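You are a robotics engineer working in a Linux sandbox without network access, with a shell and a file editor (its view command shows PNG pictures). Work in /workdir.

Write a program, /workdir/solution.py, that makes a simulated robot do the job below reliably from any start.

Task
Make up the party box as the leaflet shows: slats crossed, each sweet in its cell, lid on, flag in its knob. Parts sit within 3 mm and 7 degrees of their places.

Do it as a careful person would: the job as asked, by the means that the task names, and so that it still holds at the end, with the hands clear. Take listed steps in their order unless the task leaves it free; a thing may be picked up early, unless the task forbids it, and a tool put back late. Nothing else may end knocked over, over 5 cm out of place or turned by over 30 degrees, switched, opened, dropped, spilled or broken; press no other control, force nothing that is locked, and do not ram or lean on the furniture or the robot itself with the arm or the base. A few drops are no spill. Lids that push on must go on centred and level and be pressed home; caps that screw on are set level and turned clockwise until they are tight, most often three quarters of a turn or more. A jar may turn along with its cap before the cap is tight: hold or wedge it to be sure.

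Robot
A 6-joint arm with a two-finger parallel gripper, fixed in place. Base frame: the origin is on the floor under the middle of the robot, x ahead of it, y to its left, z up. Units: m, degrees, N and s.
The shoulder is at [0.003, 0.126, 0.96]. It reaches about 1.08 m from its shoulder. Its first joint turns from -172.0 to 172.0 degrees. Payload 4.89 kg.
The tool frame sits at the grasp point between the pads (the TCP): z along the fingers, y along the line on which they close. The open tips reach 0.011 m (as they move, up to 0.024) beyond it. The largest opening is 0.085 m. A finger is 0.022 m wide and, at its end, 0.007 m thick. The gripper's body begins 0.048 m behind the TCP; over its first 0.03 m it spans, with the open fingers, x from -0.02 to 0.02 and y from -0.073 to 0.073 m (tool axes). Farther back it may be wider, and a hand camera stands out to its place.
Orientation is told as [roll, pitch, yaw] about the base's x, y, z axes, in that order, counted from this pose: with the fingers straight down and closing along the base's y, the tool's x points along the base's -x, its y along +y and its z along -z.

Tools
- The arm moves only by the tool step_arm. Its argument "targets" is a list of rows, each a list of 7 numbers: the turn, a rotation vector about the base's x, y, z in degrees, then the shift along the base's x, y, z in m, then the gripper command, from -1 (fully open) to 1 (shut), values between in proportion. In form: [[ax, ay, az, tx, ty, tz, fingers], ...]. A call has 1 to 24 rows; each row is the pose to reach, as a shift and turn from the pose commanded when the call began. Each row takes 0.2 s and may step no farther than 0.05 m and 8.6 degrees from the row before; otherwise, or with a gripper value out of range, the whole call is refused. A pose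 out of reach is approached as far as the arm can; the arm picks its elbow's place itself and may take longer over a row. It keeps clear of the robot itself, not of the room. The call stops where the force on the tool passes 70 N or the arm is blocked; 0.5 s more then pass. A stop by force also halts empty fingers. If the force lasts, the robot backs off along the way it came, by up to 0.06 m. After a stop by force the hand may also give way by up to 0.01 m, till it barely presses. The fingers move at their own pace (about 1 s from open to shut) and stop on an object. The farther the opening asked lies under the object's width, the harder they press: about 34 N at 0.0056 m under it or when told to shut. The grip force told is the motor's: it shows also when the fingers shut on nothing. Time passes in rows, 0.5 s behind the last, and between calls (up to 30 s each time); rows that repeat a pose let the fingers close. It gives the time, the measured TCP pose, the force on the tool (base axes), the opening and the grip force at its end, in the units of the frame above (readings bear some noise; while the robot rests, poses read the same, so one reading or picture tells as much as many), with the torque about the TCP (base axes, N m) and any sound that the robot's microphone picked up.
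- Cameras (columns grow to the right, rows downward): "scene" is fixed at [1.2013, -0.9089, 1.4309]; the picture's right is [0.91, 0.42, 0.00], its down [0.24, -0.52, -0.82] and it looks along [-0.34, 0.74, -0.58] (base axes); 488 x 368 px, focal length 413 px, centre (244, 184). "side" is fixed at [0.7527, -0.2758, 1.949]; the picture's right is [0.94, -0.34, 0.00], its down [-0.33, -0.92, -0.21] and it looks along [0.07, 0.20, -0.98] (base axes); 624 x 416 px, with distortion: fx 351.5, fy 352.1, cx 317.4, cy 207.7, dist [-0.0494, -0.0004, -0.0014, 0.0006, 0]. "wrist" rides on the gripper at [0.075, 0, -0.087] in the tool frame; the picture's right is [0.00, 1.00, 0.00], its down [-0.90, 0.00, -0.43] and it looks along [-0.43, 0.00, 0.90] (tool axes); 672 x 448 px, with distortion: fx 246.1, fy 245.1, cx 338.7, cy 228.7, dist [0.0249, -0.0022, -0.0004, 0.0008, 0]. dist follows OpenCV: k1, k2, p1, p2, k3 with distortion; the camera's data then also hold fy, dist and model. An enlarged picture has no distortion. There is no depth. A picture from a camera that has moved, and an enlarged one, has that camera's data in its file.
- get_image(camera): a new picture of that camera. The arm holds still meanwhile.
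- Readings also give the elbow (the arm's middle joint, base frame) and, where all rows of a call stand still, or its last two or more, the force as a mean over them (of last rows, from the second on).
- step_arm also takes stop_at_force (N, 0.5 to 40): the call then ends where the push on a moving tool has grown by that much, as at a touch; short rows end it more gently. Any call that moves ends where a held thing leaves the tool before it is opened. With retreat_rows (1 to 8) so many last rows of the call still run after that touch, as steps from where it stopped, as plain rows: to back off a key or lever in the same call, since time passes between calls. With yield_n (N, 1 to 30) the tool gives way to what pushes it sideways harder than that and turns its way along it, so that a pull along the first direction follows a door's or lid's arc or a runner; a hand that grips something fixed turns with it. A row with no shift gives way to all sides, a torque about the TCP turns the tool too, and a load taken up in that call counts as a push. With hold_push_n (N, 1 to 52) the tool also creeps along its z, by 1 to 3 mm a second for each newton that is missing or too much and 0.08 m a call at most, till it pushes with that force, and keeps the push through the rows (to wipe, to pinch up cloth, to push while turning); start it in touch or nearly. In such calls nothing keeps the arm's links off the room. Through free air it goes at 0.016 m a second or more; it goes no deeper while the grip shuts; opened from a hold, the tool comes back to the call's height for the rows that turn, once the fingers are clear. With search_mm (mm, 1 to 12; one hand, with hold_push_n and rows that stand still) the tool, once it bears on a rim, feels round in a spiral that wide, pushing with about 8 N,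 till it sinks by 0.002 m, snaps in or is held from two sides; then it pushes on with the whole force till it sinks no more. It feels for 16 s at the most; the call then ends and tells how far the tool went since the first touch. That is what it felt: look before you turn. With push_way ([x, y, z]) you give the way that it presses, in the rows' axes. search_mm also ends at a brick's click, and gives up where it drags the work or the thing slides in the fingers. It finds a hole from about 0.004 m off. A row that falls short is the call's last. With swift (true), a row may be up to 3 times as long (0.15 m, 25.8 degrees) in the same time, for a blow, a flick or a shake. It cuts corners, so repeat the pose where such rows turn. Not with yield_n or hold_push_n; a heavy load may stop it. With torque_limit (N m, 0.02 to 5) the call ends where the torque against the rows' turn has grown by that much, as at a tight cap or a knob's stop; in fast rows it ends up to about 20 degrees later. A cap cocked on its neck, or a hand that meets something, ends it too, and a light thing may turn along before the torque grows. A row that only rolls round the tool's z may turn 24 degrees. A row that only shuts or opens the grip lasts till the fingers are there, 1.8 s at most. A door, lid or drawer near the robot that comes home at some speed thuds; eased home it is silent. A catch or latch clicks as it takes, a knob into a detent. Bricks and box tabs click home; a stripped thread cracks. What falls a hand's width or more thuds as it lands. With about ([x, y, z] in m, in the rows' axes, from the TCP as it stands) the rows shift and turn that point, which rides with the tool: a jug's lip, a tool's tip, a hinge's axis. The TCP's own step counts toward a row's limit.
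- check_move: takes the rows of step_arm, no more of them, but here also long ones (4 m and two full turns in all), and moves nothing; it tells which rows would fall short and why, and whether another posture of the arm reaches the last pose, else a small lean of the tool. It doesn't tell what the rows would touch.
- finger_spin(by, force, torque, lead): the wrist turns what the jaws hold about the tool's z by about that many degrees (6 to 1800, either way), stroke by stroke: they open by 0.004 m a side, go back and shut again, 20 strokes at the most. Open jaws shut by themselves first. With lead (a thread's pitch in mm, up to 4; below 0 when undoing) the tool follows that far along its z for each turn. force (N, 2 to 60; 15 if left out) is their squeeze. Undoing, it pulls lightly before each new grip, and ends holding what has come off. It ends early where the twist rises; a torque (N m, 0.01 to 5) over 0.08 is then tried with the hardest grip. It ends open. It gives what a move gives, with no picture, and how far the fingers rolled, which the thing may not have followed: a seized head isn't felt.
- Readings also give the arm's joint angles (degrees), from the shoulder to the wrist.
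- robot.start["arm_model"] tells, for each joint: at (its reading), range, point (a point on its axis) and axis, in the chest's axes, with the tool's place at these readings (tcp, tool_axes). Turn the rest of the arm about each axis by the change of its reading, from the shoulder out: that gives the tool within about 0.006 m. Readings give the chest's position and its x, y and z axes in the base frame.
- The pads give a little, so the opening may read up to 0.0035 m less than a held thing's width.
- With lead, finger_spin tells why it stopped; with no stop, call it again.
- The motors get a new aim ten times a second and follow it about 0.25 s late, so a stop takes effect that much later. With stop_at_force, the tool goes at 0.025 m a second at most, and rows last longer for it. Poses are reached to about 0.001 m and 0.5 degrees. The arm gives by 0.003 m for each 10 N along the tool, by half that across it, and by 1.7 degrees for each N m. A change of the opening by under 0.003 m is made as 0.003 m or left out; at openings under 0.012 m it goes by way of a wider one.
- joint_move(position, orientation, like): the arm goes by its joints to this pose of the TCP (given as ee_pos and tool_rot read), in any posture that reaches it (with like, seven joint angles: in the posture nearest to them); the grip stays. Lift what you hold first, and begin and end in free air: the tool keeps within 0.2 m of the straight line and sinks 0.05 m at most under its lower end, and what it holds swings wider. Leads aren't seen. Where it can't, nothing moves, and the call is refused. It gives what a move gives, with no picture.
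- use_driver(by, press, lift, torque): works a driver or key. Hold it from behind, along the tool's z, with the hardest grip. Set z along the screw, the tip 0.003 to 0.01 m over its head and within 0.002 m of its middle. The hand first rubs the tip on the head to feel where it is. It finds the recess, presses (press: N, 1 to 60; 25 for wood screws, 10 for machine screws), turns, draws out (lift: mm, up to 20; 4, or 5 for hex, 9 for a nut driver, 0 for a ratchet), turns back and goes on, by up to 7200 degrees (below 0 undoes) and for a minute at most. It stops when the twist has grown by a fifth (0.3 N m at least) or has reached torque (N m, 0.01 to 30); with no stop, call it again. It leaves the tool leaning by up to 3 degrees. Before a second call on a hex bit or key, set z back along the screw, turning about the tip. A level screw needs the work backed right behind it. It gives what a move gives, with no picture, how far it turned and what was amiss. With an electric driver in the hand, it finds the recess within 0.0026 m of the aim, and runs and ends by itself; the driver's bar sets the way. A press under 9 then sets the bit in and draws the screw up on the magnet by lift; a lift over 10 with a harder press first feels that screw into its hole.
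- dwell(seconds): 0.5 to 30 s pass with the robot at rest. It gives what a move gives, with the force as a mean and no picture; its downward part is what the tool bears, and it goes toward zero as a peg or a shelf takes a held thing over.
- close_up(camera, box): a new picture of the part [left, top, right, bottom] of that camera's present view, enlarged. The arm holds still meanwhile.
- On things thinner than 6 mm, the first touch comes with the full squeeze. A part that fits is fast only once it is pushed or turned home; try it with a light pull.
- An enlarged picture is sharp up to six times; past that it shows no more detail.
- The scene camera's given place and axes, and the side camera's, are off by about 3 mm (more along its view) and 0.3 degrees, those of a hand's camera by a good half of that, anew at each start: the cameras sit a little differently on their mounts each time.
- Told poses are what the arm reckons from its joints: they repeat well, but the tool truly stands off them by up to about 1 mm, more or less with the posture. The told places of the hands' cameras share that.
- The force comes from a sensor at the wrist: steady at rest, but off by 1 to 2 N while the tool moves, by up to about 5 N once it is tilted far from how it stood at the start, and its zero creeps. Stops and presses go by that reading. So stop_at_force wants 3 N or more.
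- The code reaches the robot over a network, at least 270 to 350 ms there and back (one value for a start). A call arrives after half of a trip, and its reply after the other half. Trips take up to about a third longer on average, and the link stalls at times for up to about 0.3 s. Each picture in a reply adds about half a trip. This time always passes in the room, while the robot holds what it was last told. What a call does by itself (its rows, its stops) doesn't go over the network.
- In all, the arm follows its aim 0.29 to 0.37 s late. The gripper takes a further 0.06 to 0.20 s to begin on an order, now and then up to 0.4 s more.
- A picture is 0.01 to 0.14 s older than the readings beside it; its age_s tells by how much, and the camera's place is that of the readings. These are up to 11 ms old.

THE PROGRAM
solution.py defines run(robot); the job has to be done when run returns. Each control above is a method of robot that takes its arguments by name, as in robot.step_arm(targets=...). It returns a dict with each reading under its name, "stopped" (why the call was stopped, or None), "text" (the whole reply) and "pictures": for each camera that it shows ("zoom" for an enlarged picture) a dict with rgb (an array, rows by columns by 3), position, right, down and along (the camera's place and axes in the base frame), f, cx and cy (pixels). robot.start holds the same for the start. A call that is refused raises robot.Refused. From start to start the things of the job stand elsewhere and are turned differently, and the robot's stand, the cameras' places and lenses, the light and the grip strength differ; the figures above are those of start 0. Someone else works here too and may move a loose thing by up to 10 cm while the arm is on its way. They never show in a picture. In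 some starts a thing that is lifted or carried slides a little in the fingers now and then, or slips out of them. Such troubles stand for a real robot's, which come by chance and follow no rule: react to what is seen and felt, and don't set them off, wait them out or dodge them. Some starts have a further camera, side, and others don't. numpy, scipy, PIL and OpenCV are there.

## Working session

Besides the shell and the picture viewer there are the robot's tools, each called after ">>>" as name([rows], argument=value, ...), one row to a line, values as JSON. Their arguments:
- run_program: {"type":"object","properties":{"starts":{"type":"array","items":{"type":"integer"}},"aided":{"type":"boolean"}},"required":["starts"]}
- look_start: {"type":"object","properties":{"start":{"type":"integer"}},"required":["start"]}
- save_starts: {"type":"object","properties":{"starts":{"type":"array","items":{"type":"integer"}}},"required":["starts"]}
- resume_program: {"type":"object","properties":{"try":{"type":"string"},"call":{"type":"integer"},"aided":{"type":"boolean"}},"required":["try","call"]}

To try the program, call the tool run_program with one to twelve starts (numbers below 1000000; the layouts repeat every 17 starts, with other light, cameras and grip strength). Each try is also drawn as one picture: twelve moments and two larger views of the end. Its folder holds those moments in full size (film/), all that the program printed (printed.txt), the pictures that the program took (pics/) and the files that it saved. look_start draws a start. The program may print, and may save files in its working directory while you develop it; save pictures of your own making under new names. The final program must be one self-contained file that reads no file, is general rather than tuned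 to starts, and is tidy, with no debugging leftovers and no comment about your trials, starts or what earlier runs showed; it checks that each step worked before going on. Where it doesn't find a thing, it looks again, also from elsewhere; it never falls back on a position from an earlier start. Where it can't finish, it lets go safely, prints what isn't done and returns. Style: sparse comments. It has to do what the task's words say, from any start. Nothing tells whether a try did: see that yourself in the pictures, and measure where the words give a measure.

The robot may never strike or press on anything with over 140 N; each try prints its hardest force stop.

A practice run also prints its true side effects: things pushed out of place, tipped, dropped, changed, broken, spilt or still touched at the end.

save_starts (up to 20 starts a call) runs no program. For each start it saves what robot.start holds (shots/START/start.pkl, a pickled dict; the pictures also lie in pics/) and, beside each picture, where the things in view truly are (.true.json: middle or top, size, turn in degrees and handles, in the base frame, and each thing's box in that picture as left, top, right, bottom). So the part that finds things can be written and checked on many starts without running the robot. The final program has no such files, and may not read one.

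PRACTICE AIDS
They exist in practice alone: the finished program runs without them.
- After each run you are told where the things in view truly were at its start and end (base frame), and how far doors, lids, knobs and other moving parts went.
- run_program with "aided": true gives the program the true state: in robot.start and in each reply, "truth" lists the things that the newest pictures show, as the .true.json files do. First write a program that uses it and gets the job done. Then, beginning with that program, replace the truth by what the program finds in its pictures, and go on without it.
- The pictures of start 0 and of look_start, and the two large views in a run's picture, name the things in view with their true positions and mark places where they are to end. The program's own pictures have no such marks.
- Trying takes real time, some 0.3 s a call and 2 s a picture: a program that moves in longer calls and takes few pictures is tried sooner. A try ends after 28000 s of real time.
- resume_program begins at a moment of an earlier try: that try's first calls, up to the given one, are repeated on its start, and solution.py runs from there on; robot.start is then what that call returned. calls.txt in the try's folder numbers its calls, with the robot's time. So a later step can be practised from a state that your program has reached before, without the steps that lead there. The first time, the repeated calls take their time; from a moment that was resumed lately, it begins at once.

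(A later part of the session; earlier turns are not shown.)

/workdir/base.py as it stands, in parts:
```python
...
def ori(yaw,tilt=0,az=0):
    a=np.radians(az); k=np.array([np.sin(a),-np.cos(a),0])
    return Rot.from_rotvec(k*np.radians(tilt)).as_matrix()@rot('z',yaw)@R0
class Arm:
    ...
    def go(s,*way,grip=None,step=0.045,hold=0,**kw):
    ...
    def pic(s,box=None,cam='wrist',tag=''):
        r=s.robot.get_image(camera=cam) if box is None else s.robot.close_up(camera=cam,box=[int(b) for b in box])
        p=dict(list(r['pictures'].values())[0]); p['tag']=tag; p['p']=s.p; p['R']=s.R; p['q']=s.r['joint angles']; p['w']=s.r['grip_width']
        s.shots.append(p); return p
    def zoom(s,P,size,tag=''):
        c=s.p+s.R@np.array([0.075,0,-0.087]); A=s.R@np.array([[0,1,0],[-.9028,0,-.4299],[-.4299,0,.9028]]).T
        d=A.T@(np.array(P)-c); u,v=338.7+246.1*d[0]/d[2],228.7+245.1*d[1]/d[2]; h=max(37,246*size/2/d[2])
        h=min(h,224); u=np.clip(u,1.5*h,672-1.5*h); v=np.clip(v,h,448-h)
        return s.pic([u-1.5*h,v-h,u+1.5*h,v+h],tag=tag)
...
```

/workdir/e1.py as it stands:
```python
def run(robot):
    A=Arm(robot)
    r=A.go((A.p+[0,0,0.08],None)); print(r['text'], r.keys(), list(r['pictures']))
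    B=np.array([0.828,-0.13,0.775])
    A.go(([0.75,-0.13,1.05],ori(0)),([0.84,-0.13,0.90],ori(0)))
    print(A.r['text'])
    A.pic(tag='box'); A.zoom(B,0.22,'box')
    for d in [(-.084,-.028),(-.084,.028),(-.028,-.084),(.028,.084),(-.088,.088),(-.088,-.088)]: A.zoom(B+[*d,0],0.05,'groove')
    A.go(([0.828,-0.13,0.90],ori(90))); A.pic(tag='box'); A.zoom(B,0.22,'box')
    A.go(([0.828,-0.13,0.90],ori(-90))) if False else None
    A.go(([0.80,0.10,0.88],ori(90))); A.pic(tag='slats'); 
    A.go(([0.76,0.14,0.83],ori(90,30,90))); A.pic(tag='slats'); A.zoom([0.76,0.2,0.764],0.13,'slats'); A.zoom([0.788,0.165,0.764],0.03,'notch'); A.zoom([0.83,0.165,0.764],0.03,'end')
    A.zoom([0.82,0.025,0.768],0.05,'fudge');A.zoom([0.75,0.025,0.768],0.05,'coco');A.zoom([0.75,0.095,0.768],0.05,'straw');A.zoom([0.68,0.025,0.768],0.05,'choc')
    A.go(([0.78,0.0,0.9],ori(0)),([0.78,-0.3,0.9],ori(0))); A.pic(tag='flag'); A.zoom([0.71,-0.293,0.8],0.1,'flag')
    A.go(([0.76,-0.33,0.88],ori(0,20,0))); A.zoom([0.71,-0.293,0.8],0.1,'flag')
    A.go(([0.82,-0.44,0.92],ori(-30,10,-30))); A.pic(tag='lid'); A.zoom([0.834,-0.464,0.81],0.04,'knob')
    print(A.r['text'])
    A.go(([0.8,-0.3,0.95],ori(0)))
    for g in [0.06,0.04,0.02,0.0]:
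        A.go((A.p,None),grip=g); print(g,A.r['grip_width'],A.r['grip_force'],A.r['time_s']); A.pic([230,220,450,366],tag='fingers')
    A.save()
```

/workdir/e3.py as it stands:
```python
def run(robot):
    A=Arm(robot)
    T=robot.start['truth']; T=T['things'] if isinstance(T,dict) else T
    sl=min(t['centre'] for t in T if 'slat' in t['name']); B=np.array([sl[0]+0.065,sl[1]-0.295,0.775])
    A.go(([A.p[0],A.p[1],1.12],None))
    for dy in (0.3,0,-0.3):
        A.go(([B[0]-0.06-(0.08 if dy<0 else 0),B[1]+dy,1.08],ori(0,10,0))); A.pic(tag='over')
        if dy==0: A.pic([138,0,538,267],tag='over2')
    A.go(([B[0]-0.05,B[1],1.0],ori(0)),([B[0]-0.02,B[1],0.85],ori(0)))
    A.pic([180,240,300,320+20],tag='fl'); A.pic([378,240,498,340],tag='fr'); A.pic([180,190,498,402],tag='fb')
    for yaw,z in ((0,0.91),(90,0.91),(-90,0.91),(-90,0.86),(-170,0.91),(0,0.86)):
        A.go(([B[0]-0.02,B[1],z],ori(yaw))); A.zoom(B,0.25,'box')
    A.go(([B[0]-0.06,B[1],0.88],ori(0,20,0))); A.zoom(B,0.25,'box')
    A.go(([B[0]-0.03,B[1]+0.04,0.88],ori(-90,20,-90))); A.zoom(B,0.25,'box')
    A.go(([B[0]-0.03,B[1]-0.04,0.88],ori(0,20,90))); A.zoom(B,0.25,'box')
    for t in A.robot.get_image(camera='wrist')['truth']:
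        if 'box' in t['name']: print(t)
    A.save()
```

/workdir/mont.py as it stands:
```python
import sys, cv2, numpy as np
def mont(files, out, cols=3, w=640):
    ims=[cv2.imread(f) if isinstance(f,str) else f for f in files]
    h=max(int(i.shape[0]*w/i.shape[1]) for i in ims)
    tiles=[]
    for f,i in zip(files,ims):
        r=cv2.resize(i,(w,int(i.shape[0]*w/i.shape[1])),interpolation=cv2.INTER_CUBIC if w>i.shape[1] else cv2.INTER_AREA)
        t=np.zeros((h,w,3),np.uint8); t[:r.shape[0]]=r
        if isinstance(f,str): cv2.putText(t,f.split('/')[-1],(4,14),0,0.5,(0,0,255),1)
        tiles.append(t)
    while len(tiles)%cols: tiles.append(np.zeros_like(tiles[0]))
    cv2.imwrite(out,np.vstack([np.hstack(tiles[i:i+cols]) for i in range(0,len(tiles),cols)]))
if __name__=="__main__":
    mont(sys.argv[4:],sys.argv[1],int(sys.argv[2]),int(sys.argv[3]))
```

View /workdir/v/a.png

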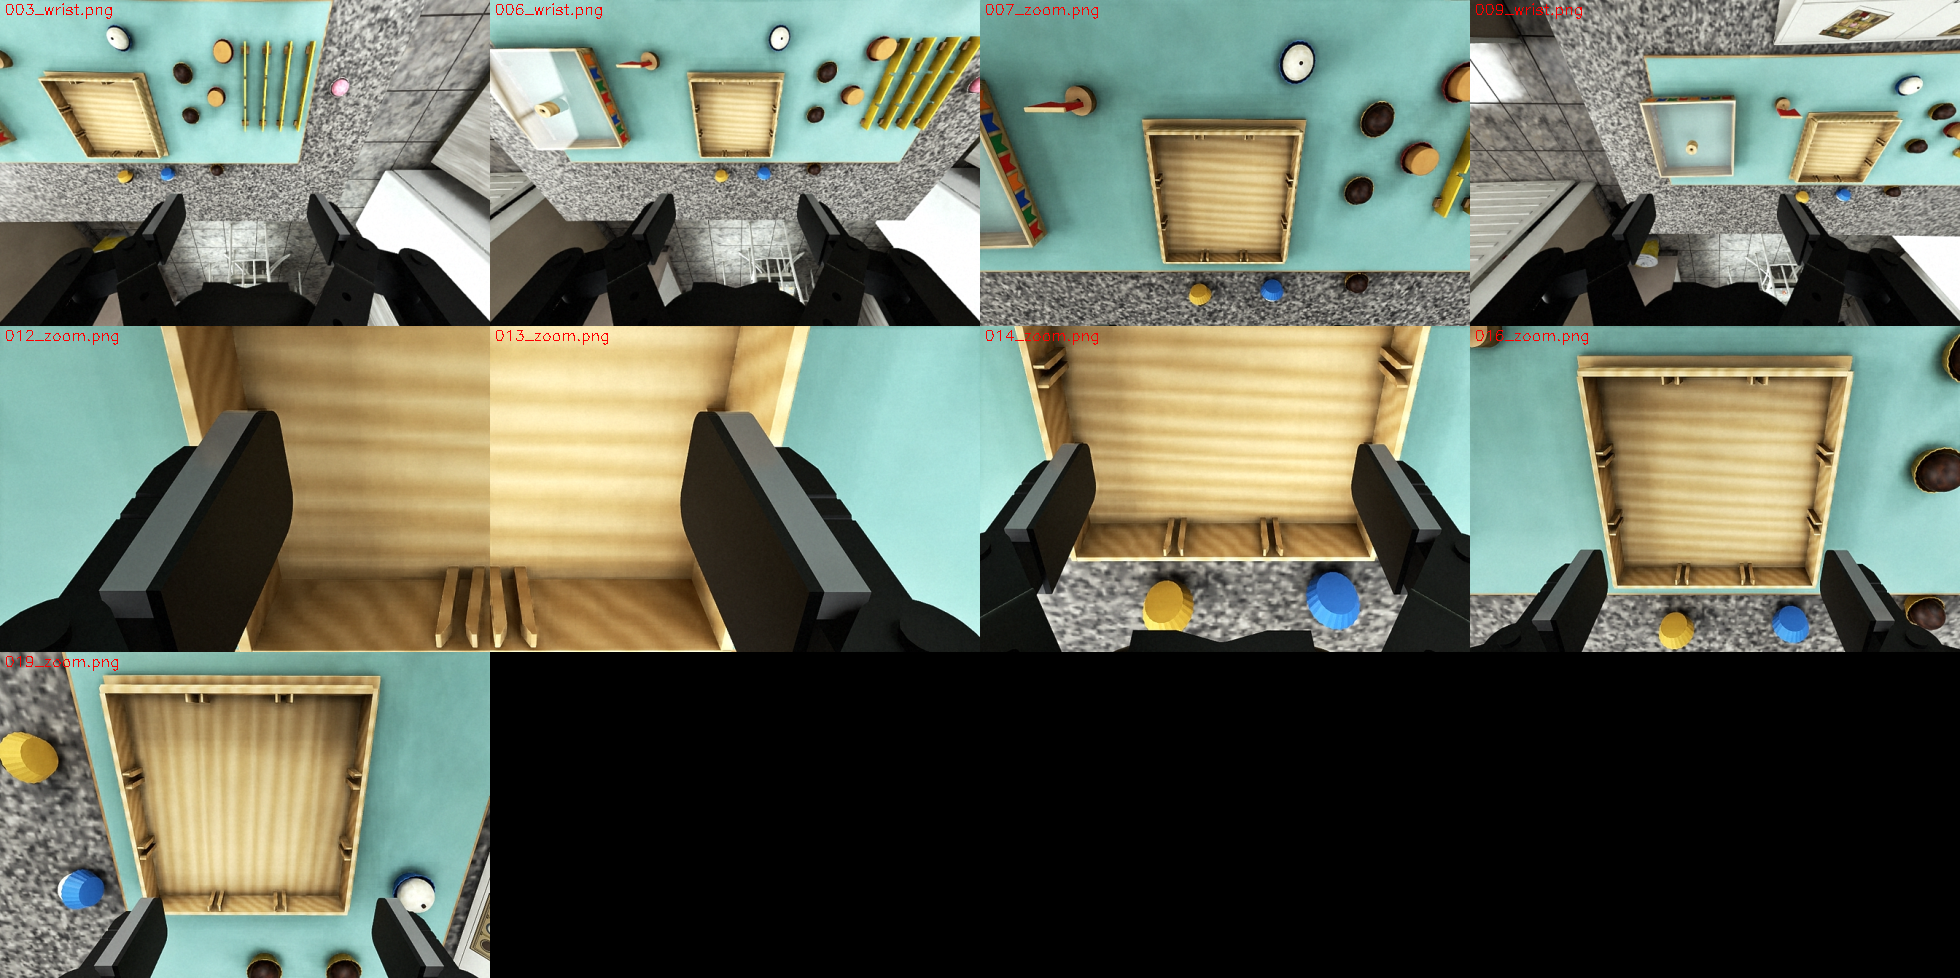

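```bash
cd /workdir; cat > vis.py <<'EOF'
import numpy as np, cv2, json, glob, pickle
from scipy.spatial.transform import Rotation as Rot
from scipy.optimize import least_squares
np.set_printoptions(precision=5,suppress=True,linewidth=200)
def rv(v): return cv2.Rodrigues(np.asarray(v,float))[0]
class View:
    def __init__(s,p):
        s.rgb=p['rgb']; s.img=cv2.GaussianBlur(p['rgb'].astype(np.float32),(0,0),0.7)
        s.c=np.array(p['position'],float); A=np.array([p['right'],p['down'],p['along']],float).T
        u,_,vt=np.linalg.svd(A); s.A=u@vt
        s.f=np.array([p['f'],p.get('fy',p['f'])]); s.o=np.array([p['cx'],p['cy']]); s.d=p.get('dist')
    def proj(s,P,fix=None):
        X=(P-s.c)@s.A
        if fix is not None: X=(X-fix[:3])@rv(fix[3:])
        x=X[...,:2]/X[...,2:]
        if s.d is not None:
            k1,k2,p1,p2=s.d[:4]; r=(x*x).sum(-1); a,b=x[...,0],x[...,1]; k=1+k1*r+k2*r*r
            x=np.stack([a*k+2*p1*a*b+p2*(r+2*a*a),b*k+p1*(r+2*b*b)+2*p2*a*b],-1)
        return x*s.f+s.o-0.5
def seek(img,uv,n,w,reach):
    t=np.arange(-reach-1,reach+1.01,.5); q=(uv[:,None]+t[None,:,None]*n[:,None]).astype(np.float32)
    pr=cv2.remap(img,q[...,0],q[...,1],cv2.INTER_LINEAR,borderMode=cv2.BORDER_REPLICATE)
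    pr=(pr*w[:,None]).sum(-1); g=pr[:,3:]-pr[:,:-3]; t=(t[3:]+t[:-3])/2
    k=np.clip(np.argmax(g*np.exp(-.5*(t/reach)**2),1),1,len(t)-2); i=np.arange(len(k))
    a,b,c=g[i,k-1],g[i,k],g[i,k+1]
    off=t[k]+.5*np.clip(.5*(a-c)/np.minimum(a-2*b+c,-1e-6),-1,1)
    ok=(uv[:,0]>2)&(uv[:,0]<img.shape[1]-3)&(uv[:,1]>2)&(uv[:,1]<img.shape[0]-3)
    return off,b*ok
def load(d):
    out=[]
    for f in sorted(glob.glob(d+'/pics/*.png')):
        p=json.load(open(f[:-4]+'.json')); p['rgb']=cv2.imread(f)[...,::-1].copy(); p['name']=f.split('/')[-1]; out.append(p)
    return out
EOF
cat > g1.py <<'EOF'
from vis import *
import sys
from mont import mont
S=pickle.load(open('runs/006_start0/shots.pkl','rb'))
V=[View(s) for s in S if s['tag']=='box']
LUM=np.ones(3)/3; RG=np.array([1,-1,0.])
t=np.r_[np.linspace(-.075,-.04,10),np.linspace(-.018,.018,10),np.linspace(.04,.075,10)]
def model(x,v):
    # x: bx,by,bz,yaw, fix6, a, b, c, ch, base, bz
    P=[];T=[];W=[];L=[]
    for k in range(4):
        R=rv([0,0,x[3]+k*np.pi/2]); cl=(v0[v]-B0)@rv([0,0,k*np.pi/2])
        def add(h,z,w,l):
            P.append(np.stack([h+0*t,t,z+0*t],1)@R.T+x[:3]); T.append(np.tile(R[:,0],(len(t),1))); W.append(np.tile(w,(len(t),1))); L.extend([l]*len(t))
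        if cl[0]<0.07: add(x[10],0,LUM,0)
        sl=(0.0915-cl[0])/cl[2]
        if sl>0.25: add(x[11]+(x[12]-x[11])*(sl<0.45),-x[13]*(sl<0.45),-RG,1 if sl>=0.45 else 2)
        if sl<0.1: add(x[14],-x[15],-RG,3)
        if sl<0.0: add(x[11],0,-LUM,4)
        if cl[0]<0.05: add(x[10],-x[16],-LUM*0,5)
    return np.vstack(P),np.vstack(T),np.vstack(W),np.array(L)
B0=np.array([.825,-.13,.784]); v0={v:v.c for v in V}
x=np.r_[B0,0,np.zeros(6),.0845,.0875,.089,.003,.096,.028,.027]; x0=x.copy()
sig=np.r_[[.01]*3,.05,[.003]*3,[.004]*3,[.002]*7]
for reach in (8,6,4,3,2,2):
    obs=[]
    for v in V:
        P,T,W,L=model(x,v); uv=v.proj(P,x[4:10]); n=v.proj(P+1e-4*T,x[4:10])-uv
        tg=v.proj(P+1e-4*np.cross([0,0,1],T),x[4:10])-uv; nn=np.stack([tg[:,1],-tg[:,0]],1); nn/=np.linalg.norm(nn,axis=1)[:,None]; nn*=np.sign((nn*n).sum(1))[:,None]
        off,st=seek(v.img,uv,nn,W,reach); obs.append((uv+nn*off[:,None],nn,st>6,L))
    def res(x): return np.concatenate([((v.proj(model(x,v)[0],x[4:10])-q)*n).sum(1)[ok] for v,(q,n,ok,L) in zip(V,obs)]+[(x-x0)/sig])
    x=least_squares(res,x,loss='cauchy',f_scale=reach/4,x_scale=sig).x
    print(reach,x,np.median(np.abs(res(x))))
ims=[]
for v,(q,n,ok,L) in zip(V,obs):
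    im=v.rgb[...,::-1].copy(); uv=v.proj(model(x,v)[0],x[4:10]); r=((uv-q)*n).sum(1)
    print([ (l,round(float(np.median(r[ok&(L==l)])),2)) for l in range(5) if (ok&(L==l)).any()])
    for u in uv: cv2.circle(im,tuple(np.round(u*8).astype(int)),6,(0,0,255),-1,shift=3)
    ims.append(im)
mont(ims[:6],'v/a.png',3,672)
EOF
python3 g1.py
```

```text
8 [ 0.82542 -0.13081  0.78218 -0.00088 -0.00012  0.00213 -0.00042  0.01043  0.00068  0.00227  0.08435  0.08808  0.08906  0.00226  0.09551  0.02716  0.027  ] 0.4180025955064096
6 [ 0.82541 -0.13082  0.78218 -0.00127 -0.00006  0.00224 -0.0001   0.01096  0.00042  0.0025   0.08424  0.08797  0.08899  0.00236  0.09537  0.02707  0.027  ] 0.40687850437477724
4 [ 0.82543 -0.13085  0.7823  -0.00227  0.       0.00237  0.00001  0.01127  0.00001  0.00351  0.08417  0.08789  0.08901  0.00257  0.09528  0.02713  0.027  ] 0.39820792260864957
3 [ 0.82545 -0.13087  0.78238 -0.0034   0.0001   0.00244  0.00004  0.01139 -0.00054  0.00459  0.08414  0.08785  0.08906  0.00278  0.09524  0.02716  0.027  ] 0.383757745978453
2 [ 0.82548 -0.1309   0.78245 -0.00484  0.00029  0.00247  0.00005  0.01142 -0.00151  0.00587  0.08412  0.08781  0.08915  0.00304  0.09524  0.02685  0.027  ] 0.3522677109432805
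2 [ 0.82548 -0.13089  0.78243 -0.00473  0.00027  0.00245  0.00005  0.01136 -0.00141  0.0058   0.08412  0.08782  0.08915  0.00302  0.09524  0.02687  0.027  ] 0.3527839062534857
[(0, 0.09), (1, 0.12), (2, 0.07), (3, 0.28), (4, -0.96)]
[(0, -0.02), (1, -0.04), (2, 0.03), (3, -0.46)]
[(0, 0.05), (1, 0.35), (2, -0.01), (3, -0.28)]
[(0, 0.11), (1, 0.28), (2, -0.11)]
[(0, 0.3), (1, 0.21), (2, -0.13)]
[(0, -0.12), (1, 0.34), (3, 0.53), (4, -0.29)]
[(0, -0.42), (1, 0.46), (3, -0.89), (4, -1.2)]
[(0, -0.31), (1, 0.11), (2, 0.23), (3, 0.34), (4, 0.01)]
[(0, -0.34), (1, -0.38), (3, 0.09), (4, -0.58)]
```

View /workdir/v/a.png

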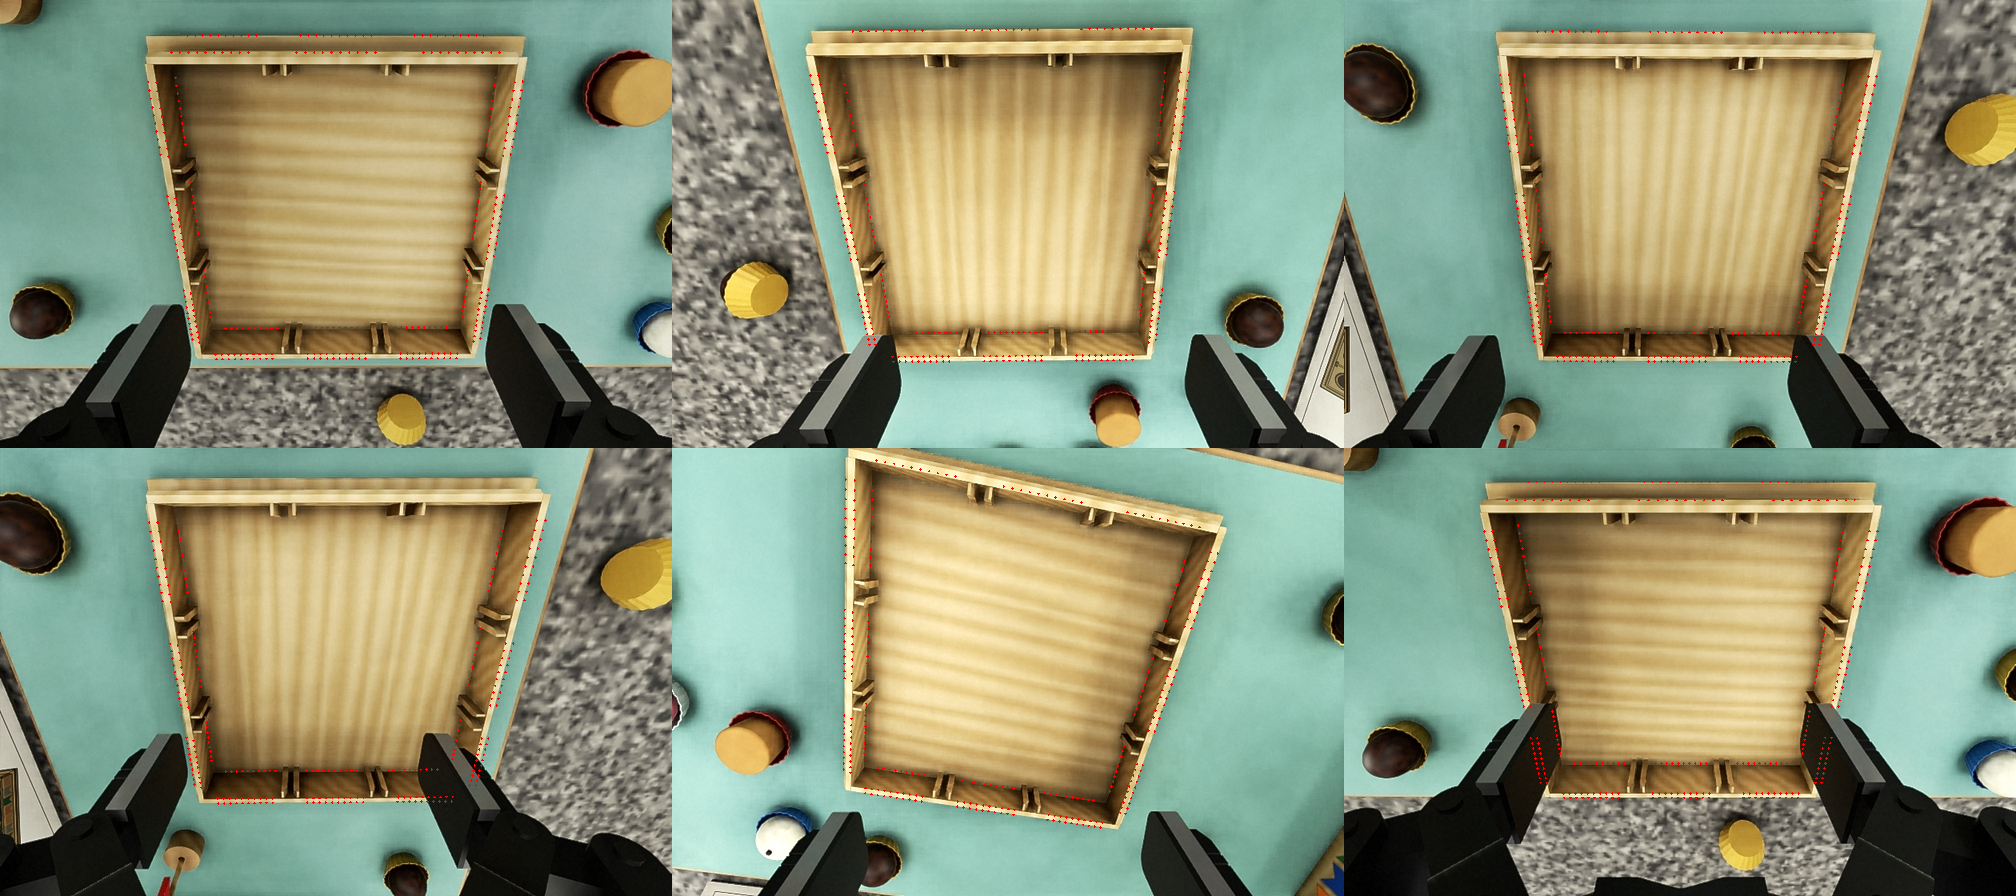

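```bash
cd /workdir; python3 - <<'EOF'
s=open('e3.py').read()
s=s.replace("((0,0.91),(90,0.91),(-90,0.91),(-90,0.86),(-170,0.91),(0,0.86))","((0,0.91),(90,0.91),(0,0.97),(-90,0.91),(-90,0.86),(-170,0.91),(-45,0.9),(0,0.86))")
s=s.replace("ori(yaw))); A.zoom","ori(yaw)),hold=3); A.zoom")
s=s.replace("    for t in A.robot","    A.pic(tag='box')\n    A.go(([B[0]-0.03,B[1],0.88],ori(0,20,-90)),hold=3); A.zoom(B,0.25,'box'); A.pic(tag='box')\n    A.go(([B[0]-0.06,B[1],0.88],ori(0,10,180)),hold=3); A.zoom(B,0.25,'box')\n    for t in A.robot")
s=s.replace("print(t)","pass")
open('e3.py','w').write(s)
EOF
cat base.py e3.py > solution.py
```

```text
(no output)
```

>>> run_program(starts=[1,5,10], aided=true)

```text
start 1: the program ran to its end; ended at 63 s after 41 calls; force stops 0; side effects: none; picture: runs/007_start1/film.png
truly, at the start (base frame, m): divider slat middle [0.76, 0.115, 0.764], turned -180.0 degrees; divider slat middle [0.76, 0.155, 0.764], turned -180.0 degrees; divider slat middle [0.76, 0.195, 0.764], turned -180.0 degrees; divider slat middle [0.76, 0.235, 0.764], turned -180.0 degrees; chocolate sweet middle [0.981, 0.054, 0.757], turned -83.0 degrees; chocolate sweet middle [0.747, 0.308, 0.757], turned 112.0 degrees; chocolate sweet middle [0.682, -0.086, 0.769], turned 13.0 degrees; chocolate sweet middle [0.815, -0.327, 0.769], turned -124.0 degrees; coconut sweet middle [0.975, -0.101, 0.757], turned 178.0 degrees; coconut sweet middle [0.766, 0.028, 0.769], turned 95.0 degrees; peanut fudge middle [0.83, -0.032, 0.768], turned 71.0 degrees; peanut fudge middle [0.68, 0.045, 0.768], turned 90.0 degrees; strawberry sweet middle [0.661, -0.02, 0.769], turned -3.0 degrees; window lid middle [0.797, -0.508, 0.785], turned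 29.0 degrees; little flag middle [0.71, -0.342, 0.794], turned 90.0 degrees; yellow t-shirt middle [0.512, 0.196, 0.772], its own corners (two of the hem, then the upper outer ends) [[0.591, 0.2, 0.741], [0.519, 0.192, 0.741], [0.463, 0.294, 0.741], [0.567, 0.119, 0.741]], the middle of its top edge [0.428, 0.219, 0.745], 20% lying open
truly, at the end (base frame, m): divider slat middle [0.76, 0.115, 0.764], turned -180.0 degrees; divider slat middle [0.76, 0.155, 0.764], turned -180.0 degrees; divider slat middle [0.76, 0.195, 0.764], turned -180.0 degrees; divider slat middle [0.76, 0.235, 0.764], turned -180.0 degrees; chocolate sweet middle [0.981, 0.054, 0.757], turned -83.0 degrees; chocolate sweet middle [0.747, 0.308, 0.757], turned 112.0 degrees; chocolate sweet middle [0.682, -0.086, 0.769], turned 13.0 degrees; chocolate sweet middle [0.815, -0.327, 0.769], turned -124.0 degrees; coconut sweet middle [0.975, -0.101, 0.757], turned 178.0 degrees; coconut sweet middle [0.766, 0.028, 0.769], turned 95.0 degrees; peanut fudge middle [0.83, -0.032, 0.768], turned 71.0 degrees; peanut fudge middle [0.68, 0.045, 0.768], turned 90.0 degrees; strawberry sweet middle [0.661, -0.02, 0.769], turned -3.0 degrees; window lid middle [0.797, -0.508, 0.785], turned 29.0 degrees; little flag middle [0.71, -0.342, 0.794], turned 90.0 degrees; sweets box middle [0.825, -0.18, 0.768], turned 90.0 degrees

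start 5: the program ran to its end; ended at 63 s after 41 calls; force stops 0; side effects: none; picture: runs/007_start5/film.png
truly, at the start (base frame, m): divider slat middle [0.71, 0.065, 0.764], turned 180.0 degrees; divider slat middle [0.71, 0.105, 0.764], turned 180.0 degrees; divider slat middle [0.71, 0.145, 0.764], turned 180.0 degrees; divider slat middle [0.71, 0.185, 0.764], turned 180.0 degrees; chocolate sweet middle [0.918, -0.014, 0.757], turned -20.0 degrees; chocolate sweet middle [0.761, -0.055, 0.769], turned -63.0 degrees; chocolate sweet middle [0.678, -0.055, 0.769], turned 1.0 degrees; chocolate sweet middle [0.944, -0.27, 0.756], turned -58.0 degrees; coconut sweet middle [0.936, -0.152, 0.756], turned -147.0 degrees; coconut sweet middle [0.625, -0.154, 0.769], turned 163.0 degrees; peanut fudge middle [0.72, 0.006, 0.768], turned 2.0 degrees; peanut fudge middle [0.642, 0.026, 0.768], turned -92.0 degrees; strawberry sweet middle [0.705, 0.259, 0.757], turned -140.0 degrees; window lid middle [0.738, -0.585, 0.785], turned 2.0 degrees; little flag middle [0.66, -0.393, 0.794], turned 90.0 degrees; yellow t-shirt middle [0.462, 0.146, 0.772], its own corners (two of the hem, then the upper outer ends) [[0.541, 0.15, 0.741], [0.469, 0.142, 0.741], [0.413, 0.244, 0.741], [0.517, 0.069, 0.741]], the middle of its top edge [0.378, 0.169, 0.745], 20% lying open
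truly, at the end (base frame, m): divider slat middle [0.71, 0.065, 0.764], turned 180.0 degrees; divider slat middle [0.71, 0.105, 0.764], turned 180.0 degrees; divider slat middle [0.71, 0.145, 0.764], turned 180.0 degrees; divider slat middle [0.71, 0.185, 0.764], turned 180.0 degrees; chocolate sweet middle [0.918, -0.014, 0.757], turned -20.0 degrees; chocolate sweet middle [0.761, -0.055, 0.769], turned -63.0 degrees; chocolate sweet middle [0.678, -0.055, 0.769], turned 1.0 degrees; chocolate sweet middle [0.944, -0.27, 0.756], turned -58.0 degrees; coconut sweet middle [0.936, -0.152, 0.756], turned -147.0 degrees; coconut sweet middle [0.625, -0.154, 0.769], turned 163.0 degrees; peanut fudge middle [0.72, 0.006, 0.768], turned 2.0 degrees; peanut fudge middle [0.642, 0.026, 0.768], turned -92.0 degrees; strawberry sweet middle [0.705, 0.259, 0.757], turned -140.0 degrees; window lid middle [0.738, -0.585, 0.785], turned 2.0 degrees; little flag middle [0.66, -0.393, 0.794], turned 90.0 degrees; sweets box middle [0.775, -0.23, 0.768], turned 90.0 degrees

start 10: the program ran to its end; ended at 69 s after 41 calls; force stops 0; side effects: none; picture: runs/007_start10/film.png
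truly, at the start (base frame, m): divider slat middle [0.71, 0.115, 0.764], turned -180.0 degrees; divider slat middle [0.71, 0.155, 0.764], turned -180.0 degrees; divider slat middle [0.71, 0.195, 0.764], turned -180.0 degrees; divider slat middle [0.71, 0.235, 0.764], turned -180.0 degrees; chocolate sweet middle [0.918, -0.167, 0.757], turned -135.0 degrees; chocolate sweet middle [0.588, -0.09, 0.769], turned 1.0 degrees; chocolate sweet middle [0.63, -0.025, 0.769], turned 90.0 degrees; chocolate sweet middle [0.84, -0.43, 0.769], turned -66.0 degrees; coconut sweet middle [0.918, -0.009, 0.757], turned 50.0 degrees; coconut sweet middle [0.616, 0.029, 0.769], turned 6.0 degrees; peanut fudge middle [0.723, -0.037, 0.768], turned 121.0 degrees; peanut fudge middle [0.698, 0.074, 0.768], turned -67.0 degrees; strawberry sweet middle [0.742, 0.288, 0.757], turned 59.0 degrees; window lid middle [0.654, -0.542, 0.785], turned 39.0 degrees; little flag middle [0.66, -0.342, 0.794], turned 90.0 degrees; sweets leaflet middle [0.459, -0.18, 0.873], turned 90.0 degrees
truly, at the end (base frame, m): divider slat middle [0.71, 0.115, 0.764], turned -180.0 degrees; divider slat middle [0.71, 0.155, 0.764], turned -180.0 degrees; divider slat middle [0.71, 0.195, 0.764], turned -180.0 degrees; divider slat middle [0.71, 0.235, 0.764], turned -180.0 degrees; chocolate sweet middle [0.918, -0.167, 0.757], turned -135.0 degrees; chocolate sweet middle [0.588, -0.09, 0.769], turned 1.0 degrees; chocolate sweet middle [0.63, -0.025, 0.769], turned 90.0 degrees; chocolate sweet middle [0.84, -0.43, 0.769], turned -66.0 degrees; coconut sweet middle [0.918, -0.009, 0.757], turned 50.0 degrees; coconut sweet middle [0.616, 0.029, 0.769], turned 6.0 degrees; peanut fudge middle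 [0.723, -0.037, 0.768], turned 121.0 degrees; peanut fudge middle [0.698, 0.074, 0.768], turned -67.0 degrees; strawberry sweet middle [0.742, 0.288, 0.757], turned 59.0 degrees; window lid middle [0.654, -0.542, 0.785], turned 39.0 degrees; little flag middle [0.66, -0.342, 0.794], turned 90.0 degrees; sweets box middle [0.775, -0.18, 0.768], turned 90.0 degrees
```

```bash
cd /workdir; cat > g2.py <<'EOF'
from vis import *
import sys
from mont import mont
LUM=np.ones(3)/3; RG=np.array([1,-1,0.])
t=np.r_[np.linspace(-.075,-.04,6),np.linspace(-.018,.018,6),np.linspace(.04,.075,6)]
def model(x,v):
    P=[];T=[];W=[];L=[]
    for k in range(4):
        R=rv([0,0,x[3]+k*np.pi/2]); cl=(v.c-B0)@rv([0,0,k*np.pi/2])
        def add(h,z,w,l):
            P.append(np.stack([h+0*t,t,z+0*t],1)@R.T+x[:3]); T.append(np.tile(R[:,0],(len(t),1))); W.append(np.tile(w,(len(t),1))); L.extend([l]*len(t))
        if cl[0]<0.07: add(x[10],0,LUM,0)
        sl=(0.0915-cl[0])/cl[2]
        if sl>0.6: add(x[11],0,-RG,1)
        elif sl>0.25 and sl<0.4: add(x[12],-x[13],-RG,2)
        if sl<0.1: add(x[14],-x[15],-RG,3)
    return np.vstack(P),np.vstack(T),np.vstack(W),np.array(L)
fixes={}
for d,B0 in [('006_start0',[.825,-.13,.784]),('007_start1',[.825,-.18,.784]),('007_start5',[.775,-.23,.784]),('007_start10',[.775,-.18,.784])]:
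    B0=np.array(B0)
    S=pickle.load(open(f'runs/{d}/shots.pkl','rb'))
    V=[View(s) for s in S if s['tag']=='box']
    x=np.r_[B0,0,np.zeros(6),.0845,.0875,.089,.003,.096,.028]; x0=x.copy()
    sig=np.r_[[.01]*3,.05,[.003]*3,[.01]*3,[.002]*6]
    for reach in (8,6,4,3,2,2):
        obs=[]
        for v in V:
            P,T,W,L=model(x,v); uv=v.proj(P,x[4:10]); n=v.proj(P+1e-4*T,x[4:10])-uv
            tg=v.proj(P+1e-4*np.cross([0,0,1],T),x[4:10])-uv; nn=np.stack([tg[:,1],-tg[:,0]],1); nn/=np.linalg.norm(nn,axis=1)[:,None]; nn*=np.sign((nn*n).sum(1))[:,None]
            off,st=seek(v.img,uv,nn,W,reach); obs.append((uv+nn*off[:,None],nn,st>6,L))
        def res(x): return np.concatenate([((v.proj(model(x,v)[0],x[4:10])-q)*n).sum(1)[ok] for v,(q,n,ok,L) in zip(V,obs)]+[(x-x0)/sig])
        x=least_squares(res,x,loss='cauchy',f_scale=reach/4,x_scale=sig).x
    print(d,'box',(x[:3]-B0)*1000,np.degrees(x[3]),'cam mm',x[4:7]*1000,'deg',np.degrees(x[7:10]),'dims',x[10:]*1000,np.median(np.abs(res(x))))
    fixes[d]=x[4:10]
    for s,v,(q,n,ok,L) in zip([s for s in S if s['tag']=='box'],V,obs):
        def r1(y):
            z=x.copy(); z[:4]+=y; return ((v.proj(model(z,v)[0],x[4:10])-q)*n).sum(1)[ok]
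        y=least_squares(r1,np.zeros(4),loss='cauchy',f_scale=.5,x_scale=1e-3).x
        if d!='006_start0': print('    ',np.round(y[:3]*1000,2),round(np.degrees(y[3]),2),round(np.median(np.abs(r1(y))),2),s['q'][-1],np.round(s['R'].T@(s['position']-s['p'])*1000,1))
pickle.dump(fixes,open('fixes.pkl','wb'))
EOF
python3 g2.py
```

```text
006_start0 box [ 0.59792 -0.82122 -0.24144] -0.23702046864055834 cam mm [ 0.42489  0.58485 -2.19566] deg [ 0.23396 -0.09348  0.2626 ] dims [84.13542 87.43719 89.35395  2.98367 96.35503 29.30635] 0.15952512892994086
007_start1 box [0.07242 1.25893 0.36678] 0.09689374927076952 cam mm [-0.08058  0.15002 -0.48709] deg [ 0.06023  0.07444 -0.00785] dims [84.05273 87.55794 89.58634  3.50559 96.42023 29.12177] 0.16765846997164743
     [0.05 0.01 0.05] -0.0 0.08 -23.7 [ 75.6   1.4 -87.5]
     [-0.09 -0.05  0.07] 0.02 0.12 -113.6 [ 73.7   0.4 -87.7]
     [ 0.24 -0.02 -0.09] -0.02 0.13 -23.7 [ 75.2   1.1 -87.6]
     [ 0.04  0.13 -0.21] -0.02 0.1 66.2 [ 76.4  -0.3 -87.7]
     [-0.19  0.11 -0.01] -0.02 0.11 66.6 [ 76.2  -0.3 -87.6]
     [ 0.01 -0.07 -0.14] 0.03 0.1 146.3 [ 74.8  -1.1 -87.8]
     [ 0.07 -0.06 -0.01] -0.02 0.11 21.4 [ 76.1   0.6 -87.8]
     [-0.09 -0.12  0.17] -0.01 0.11 -23.9 [ 75.7   1.4 -87.6]
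     [-0.27 -0.02  0.25] -0.03 0.1 -26.4 [ 75.1   1.3 -87.7]
     [-0.07 -0.05 -0.05] -0.06 0.12 74.3 [ 75.8  -0.6 -88.1]
     [ 0.16  0.09 -0.02] 0.08 0.11 -34.0 [ 75.1   1.3 -87.4]
     [ 0.07  0.24 -0.46] 0.07 0.16 -34.0 [ 75.    1.4 -87.3]
     [ 0.07 -0.    0.05] -0.04 0.12 -18.8 [ 75.7   0.9 -87.9]
     [-0.02 -0.03 -0.11] -0.06 0.15 -18.8 [ 75.7   0.8 -87.9]
     [-0.03 -0.04  0.07] 0.04 0.12 -23.5 [ 75.8   1.5 -87.6]
007_start5 box [ 0.87286 -1.90251  1.08316] 0.19857130832796546 cam mm [ 0.24263 -0.03678 -3.11759] deg [ 0.25604  0.00067 -0.19497] dims [84.07454 87.38622 89.24478  2.97623 96.21161 30.53631] 0.16735446738593718
     [ 0.32  0.04 -0.09] -0.01 0.07 -29.1 [ 74.9  -1.4 -87.9]
     [-0.1   0.03 -0.18] 0.03 0.09 -118.7 [ 76.4   0.5 -87.6]
     [ 0.13 -0.03 -0.07] 0.03 0.08 -28.8 [ 75.3  -1.5 -88.1]
     [-0.06  0.18  0.2 ] 0.02 0.1 61.3 [ 73.5  -0.3 -87.9]
     [0.07 0.09 0.08] -0.02 0.08 61.3 [ 73.5   0.  -88. ]
     [-0.03  0.05 -0.35] 0.03 0.12 140.9 [ 74.8   1.7 -87.4]
     [-0.1   0.12  0.11] -0.06 0.15 16.3 [ 74.2  -1.4 -87.8]
     [-0.01  0.02 -0.07] -0.0 0.07 -29.1 [ 75.3  -1.5 -87.7]
     [-0.27 -0.11  0.42] 0.02 0.16 -32.7 [ 75.2  -1.7 -87.8]
     [-0.06  0.    0.08] -0.01 0.11 68.8 [ 73.2  -0.1 -87.3]
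     [-0.05  0.01 -0.16] 0.06 0.1 -39.1 [ 75.2  -1.3 -87.8]
     [-0.06  0.36 -0.29] 0.09 0.14 -39.1 [ 75.2  -1.1 -87.9]
     [-0.04 -0.07  0.01] -0.04 0.12 -24.3 [ 75.2  -1.8 -87.1]
     [-0.09 -0.04 -0.09] -0.04 0.12 -24.3 [ 75.2  -1.8 -87.1]
     [ 0.34  0.03 -0.2 ] -0.02 0.12 -28.4 [ 74.9  -1.2 -87.7]
007_start10 box [-1.07278 -0.58839  0.40818] -0.1172217692862551 cam mm [-0.28581 -0.84187  0.97641] deg [ 0.1648  -0.02131  0.11254] dims [84.14513 87.42742 89.48744  3.37015 96.38536 29.53159] 0.14922515089614483
     [ 0.16 -0.13  0.07] -0.0 0.07 -25.7 [ 76.3  -0.6 -87.8]
     [-0.05 -0.21  0.25] 0.03 0.07 -115.1 [ 75.5   1.3 -87.9]
     [ 0.15  0.09 -0.08] 0.01 0.09 -25.4 [ 76.5  -0.7 -87.8]
     [-0.01  0.01 -0.12] -0.01 0.08 64.6 [ 74.7  -1.4 -87.8]
     [ 0.12  0.1  -0.03] -0.01 0.12 64.7 [ 74.8  -1.6 -87.8]
     [-0.09  0.05 -0.02] 0.02 0.08 144.8 [ 73.5   0.2 -87.8]
     [-0.11  0.01 -0.01] -0.03 0.08 19.6 [ 75.7  -1.2 -87.9]
     [ 0.01 -0.17  0.05] 0.0 0.11 -25.1 [ 76.4  -0.3 -87.7]
     [-0.27  0.    0.01] 0.0 0.11 -28.7 [ 76.2  -0.3 -87.9]
     [ 0.01 -0.11 -0.12] -0.02 0.09 73.2 [ 74.2  -1.4 -87.3]
     [-0.15  0.02  0.1 ] 0.02 0.07 -36.1 [ 76.4   0.  -88.4]
     [-0.1   0.44 -0.39] 0.06 0.13 -36.1 [ 76.4   0.1 -88.3]
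     [ 0.03 -0.07  0.02] -0.04 0.08 -20.6 [ 76.4  -0.7 -87.7]
     [-0.04  0.   -0.04] -0.05 0.11 -20.6 [ 76.4  -0.7 -87.8]
     [ 0.3   0.02 -0.05] 0.02 0.15 -24.6 [ 76.4  -0.5 -87.3]
```

```bash
cd /workdir; cat > g3.py <<'EOF'
from vis import *
from mont import mont
M0=np.array([.075,0,-.0877]); A0=np.array([[0,1,0],[-.9027,0,-.4303],[-.4303,0,.9027]]).T; u,_,vt=np.linalg.svd(A0); A0=u@vt
for d in ['006_start0','007_start1','007_start5','007_start10']:
    S=pickle.load(open(f'runs/{d}/shots.pkl','rb'))
    b=np.array([s['position']-s['p']-View(s).A@A0.T@M0 for s in S])*1000
    r=np.degrees([Rot.from_matrix(View(s).A@A0.T@s['R'].T).as_rotvec() for s in S])
    print(d,b.mean(0),b.std(0),r.mean(0),r.std(0))
S=pickle.load(open(f'runs/007_start1/shots.pkl','rb'))
ims=[]
for s in S:
    if s['tag'] in('fl',):
        im=(255*(s['rgb'][...,::-1]/255.)**.6).astype(np.uint8); v=View(s); R=v.A@A0.T; p=v.c-R@M0
        pts=np.array([[x,-y,z] for x in(-.011,.011) for y in (.0425,.0495) for z in (.011,.011-.0375)])
        for u in v.proj(pts@R.T+p): cv2.circle(im,tuple(np.round(u).astype(int)),2,(0,0,255),-1)
        ims.append(im); print(v.f,v.o)
cv2.imwrite('v/a.png',cv2.resize(ims[0],None,fx=2,fy=2))
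EOF
python3 g3.py
```

```text
006_start0 [ 0.55654 -0.78343 -0.06036] [0.20211 0.17587 0.15439] [ 0.06707 -0.05684 -0.01118] [0.04998 0.06266 0.05443]
007_start1 [-0.26091  1.2343   0.03767] [0.17592 0.16261 0.16054] [ 0.00033 -0.1029   0.05312] [0.049   0.06455 0.04128]
007_start5 [ 0.05072 -1.44116  0.19173] [0.18251 0.24521 0.25224] [-0.06091 -0.09931  0.04012] [0.04361 0.04067 0.03571]
007_start10 [-1.3112  -0.40502  0.12359] [0.18895 0.22978 0.20119] [ 0.05495 -0.01214 -0.02729] [0.0399  0.04052 0.02603]
[1103.3 1103.3] [775.  -50.5]
```

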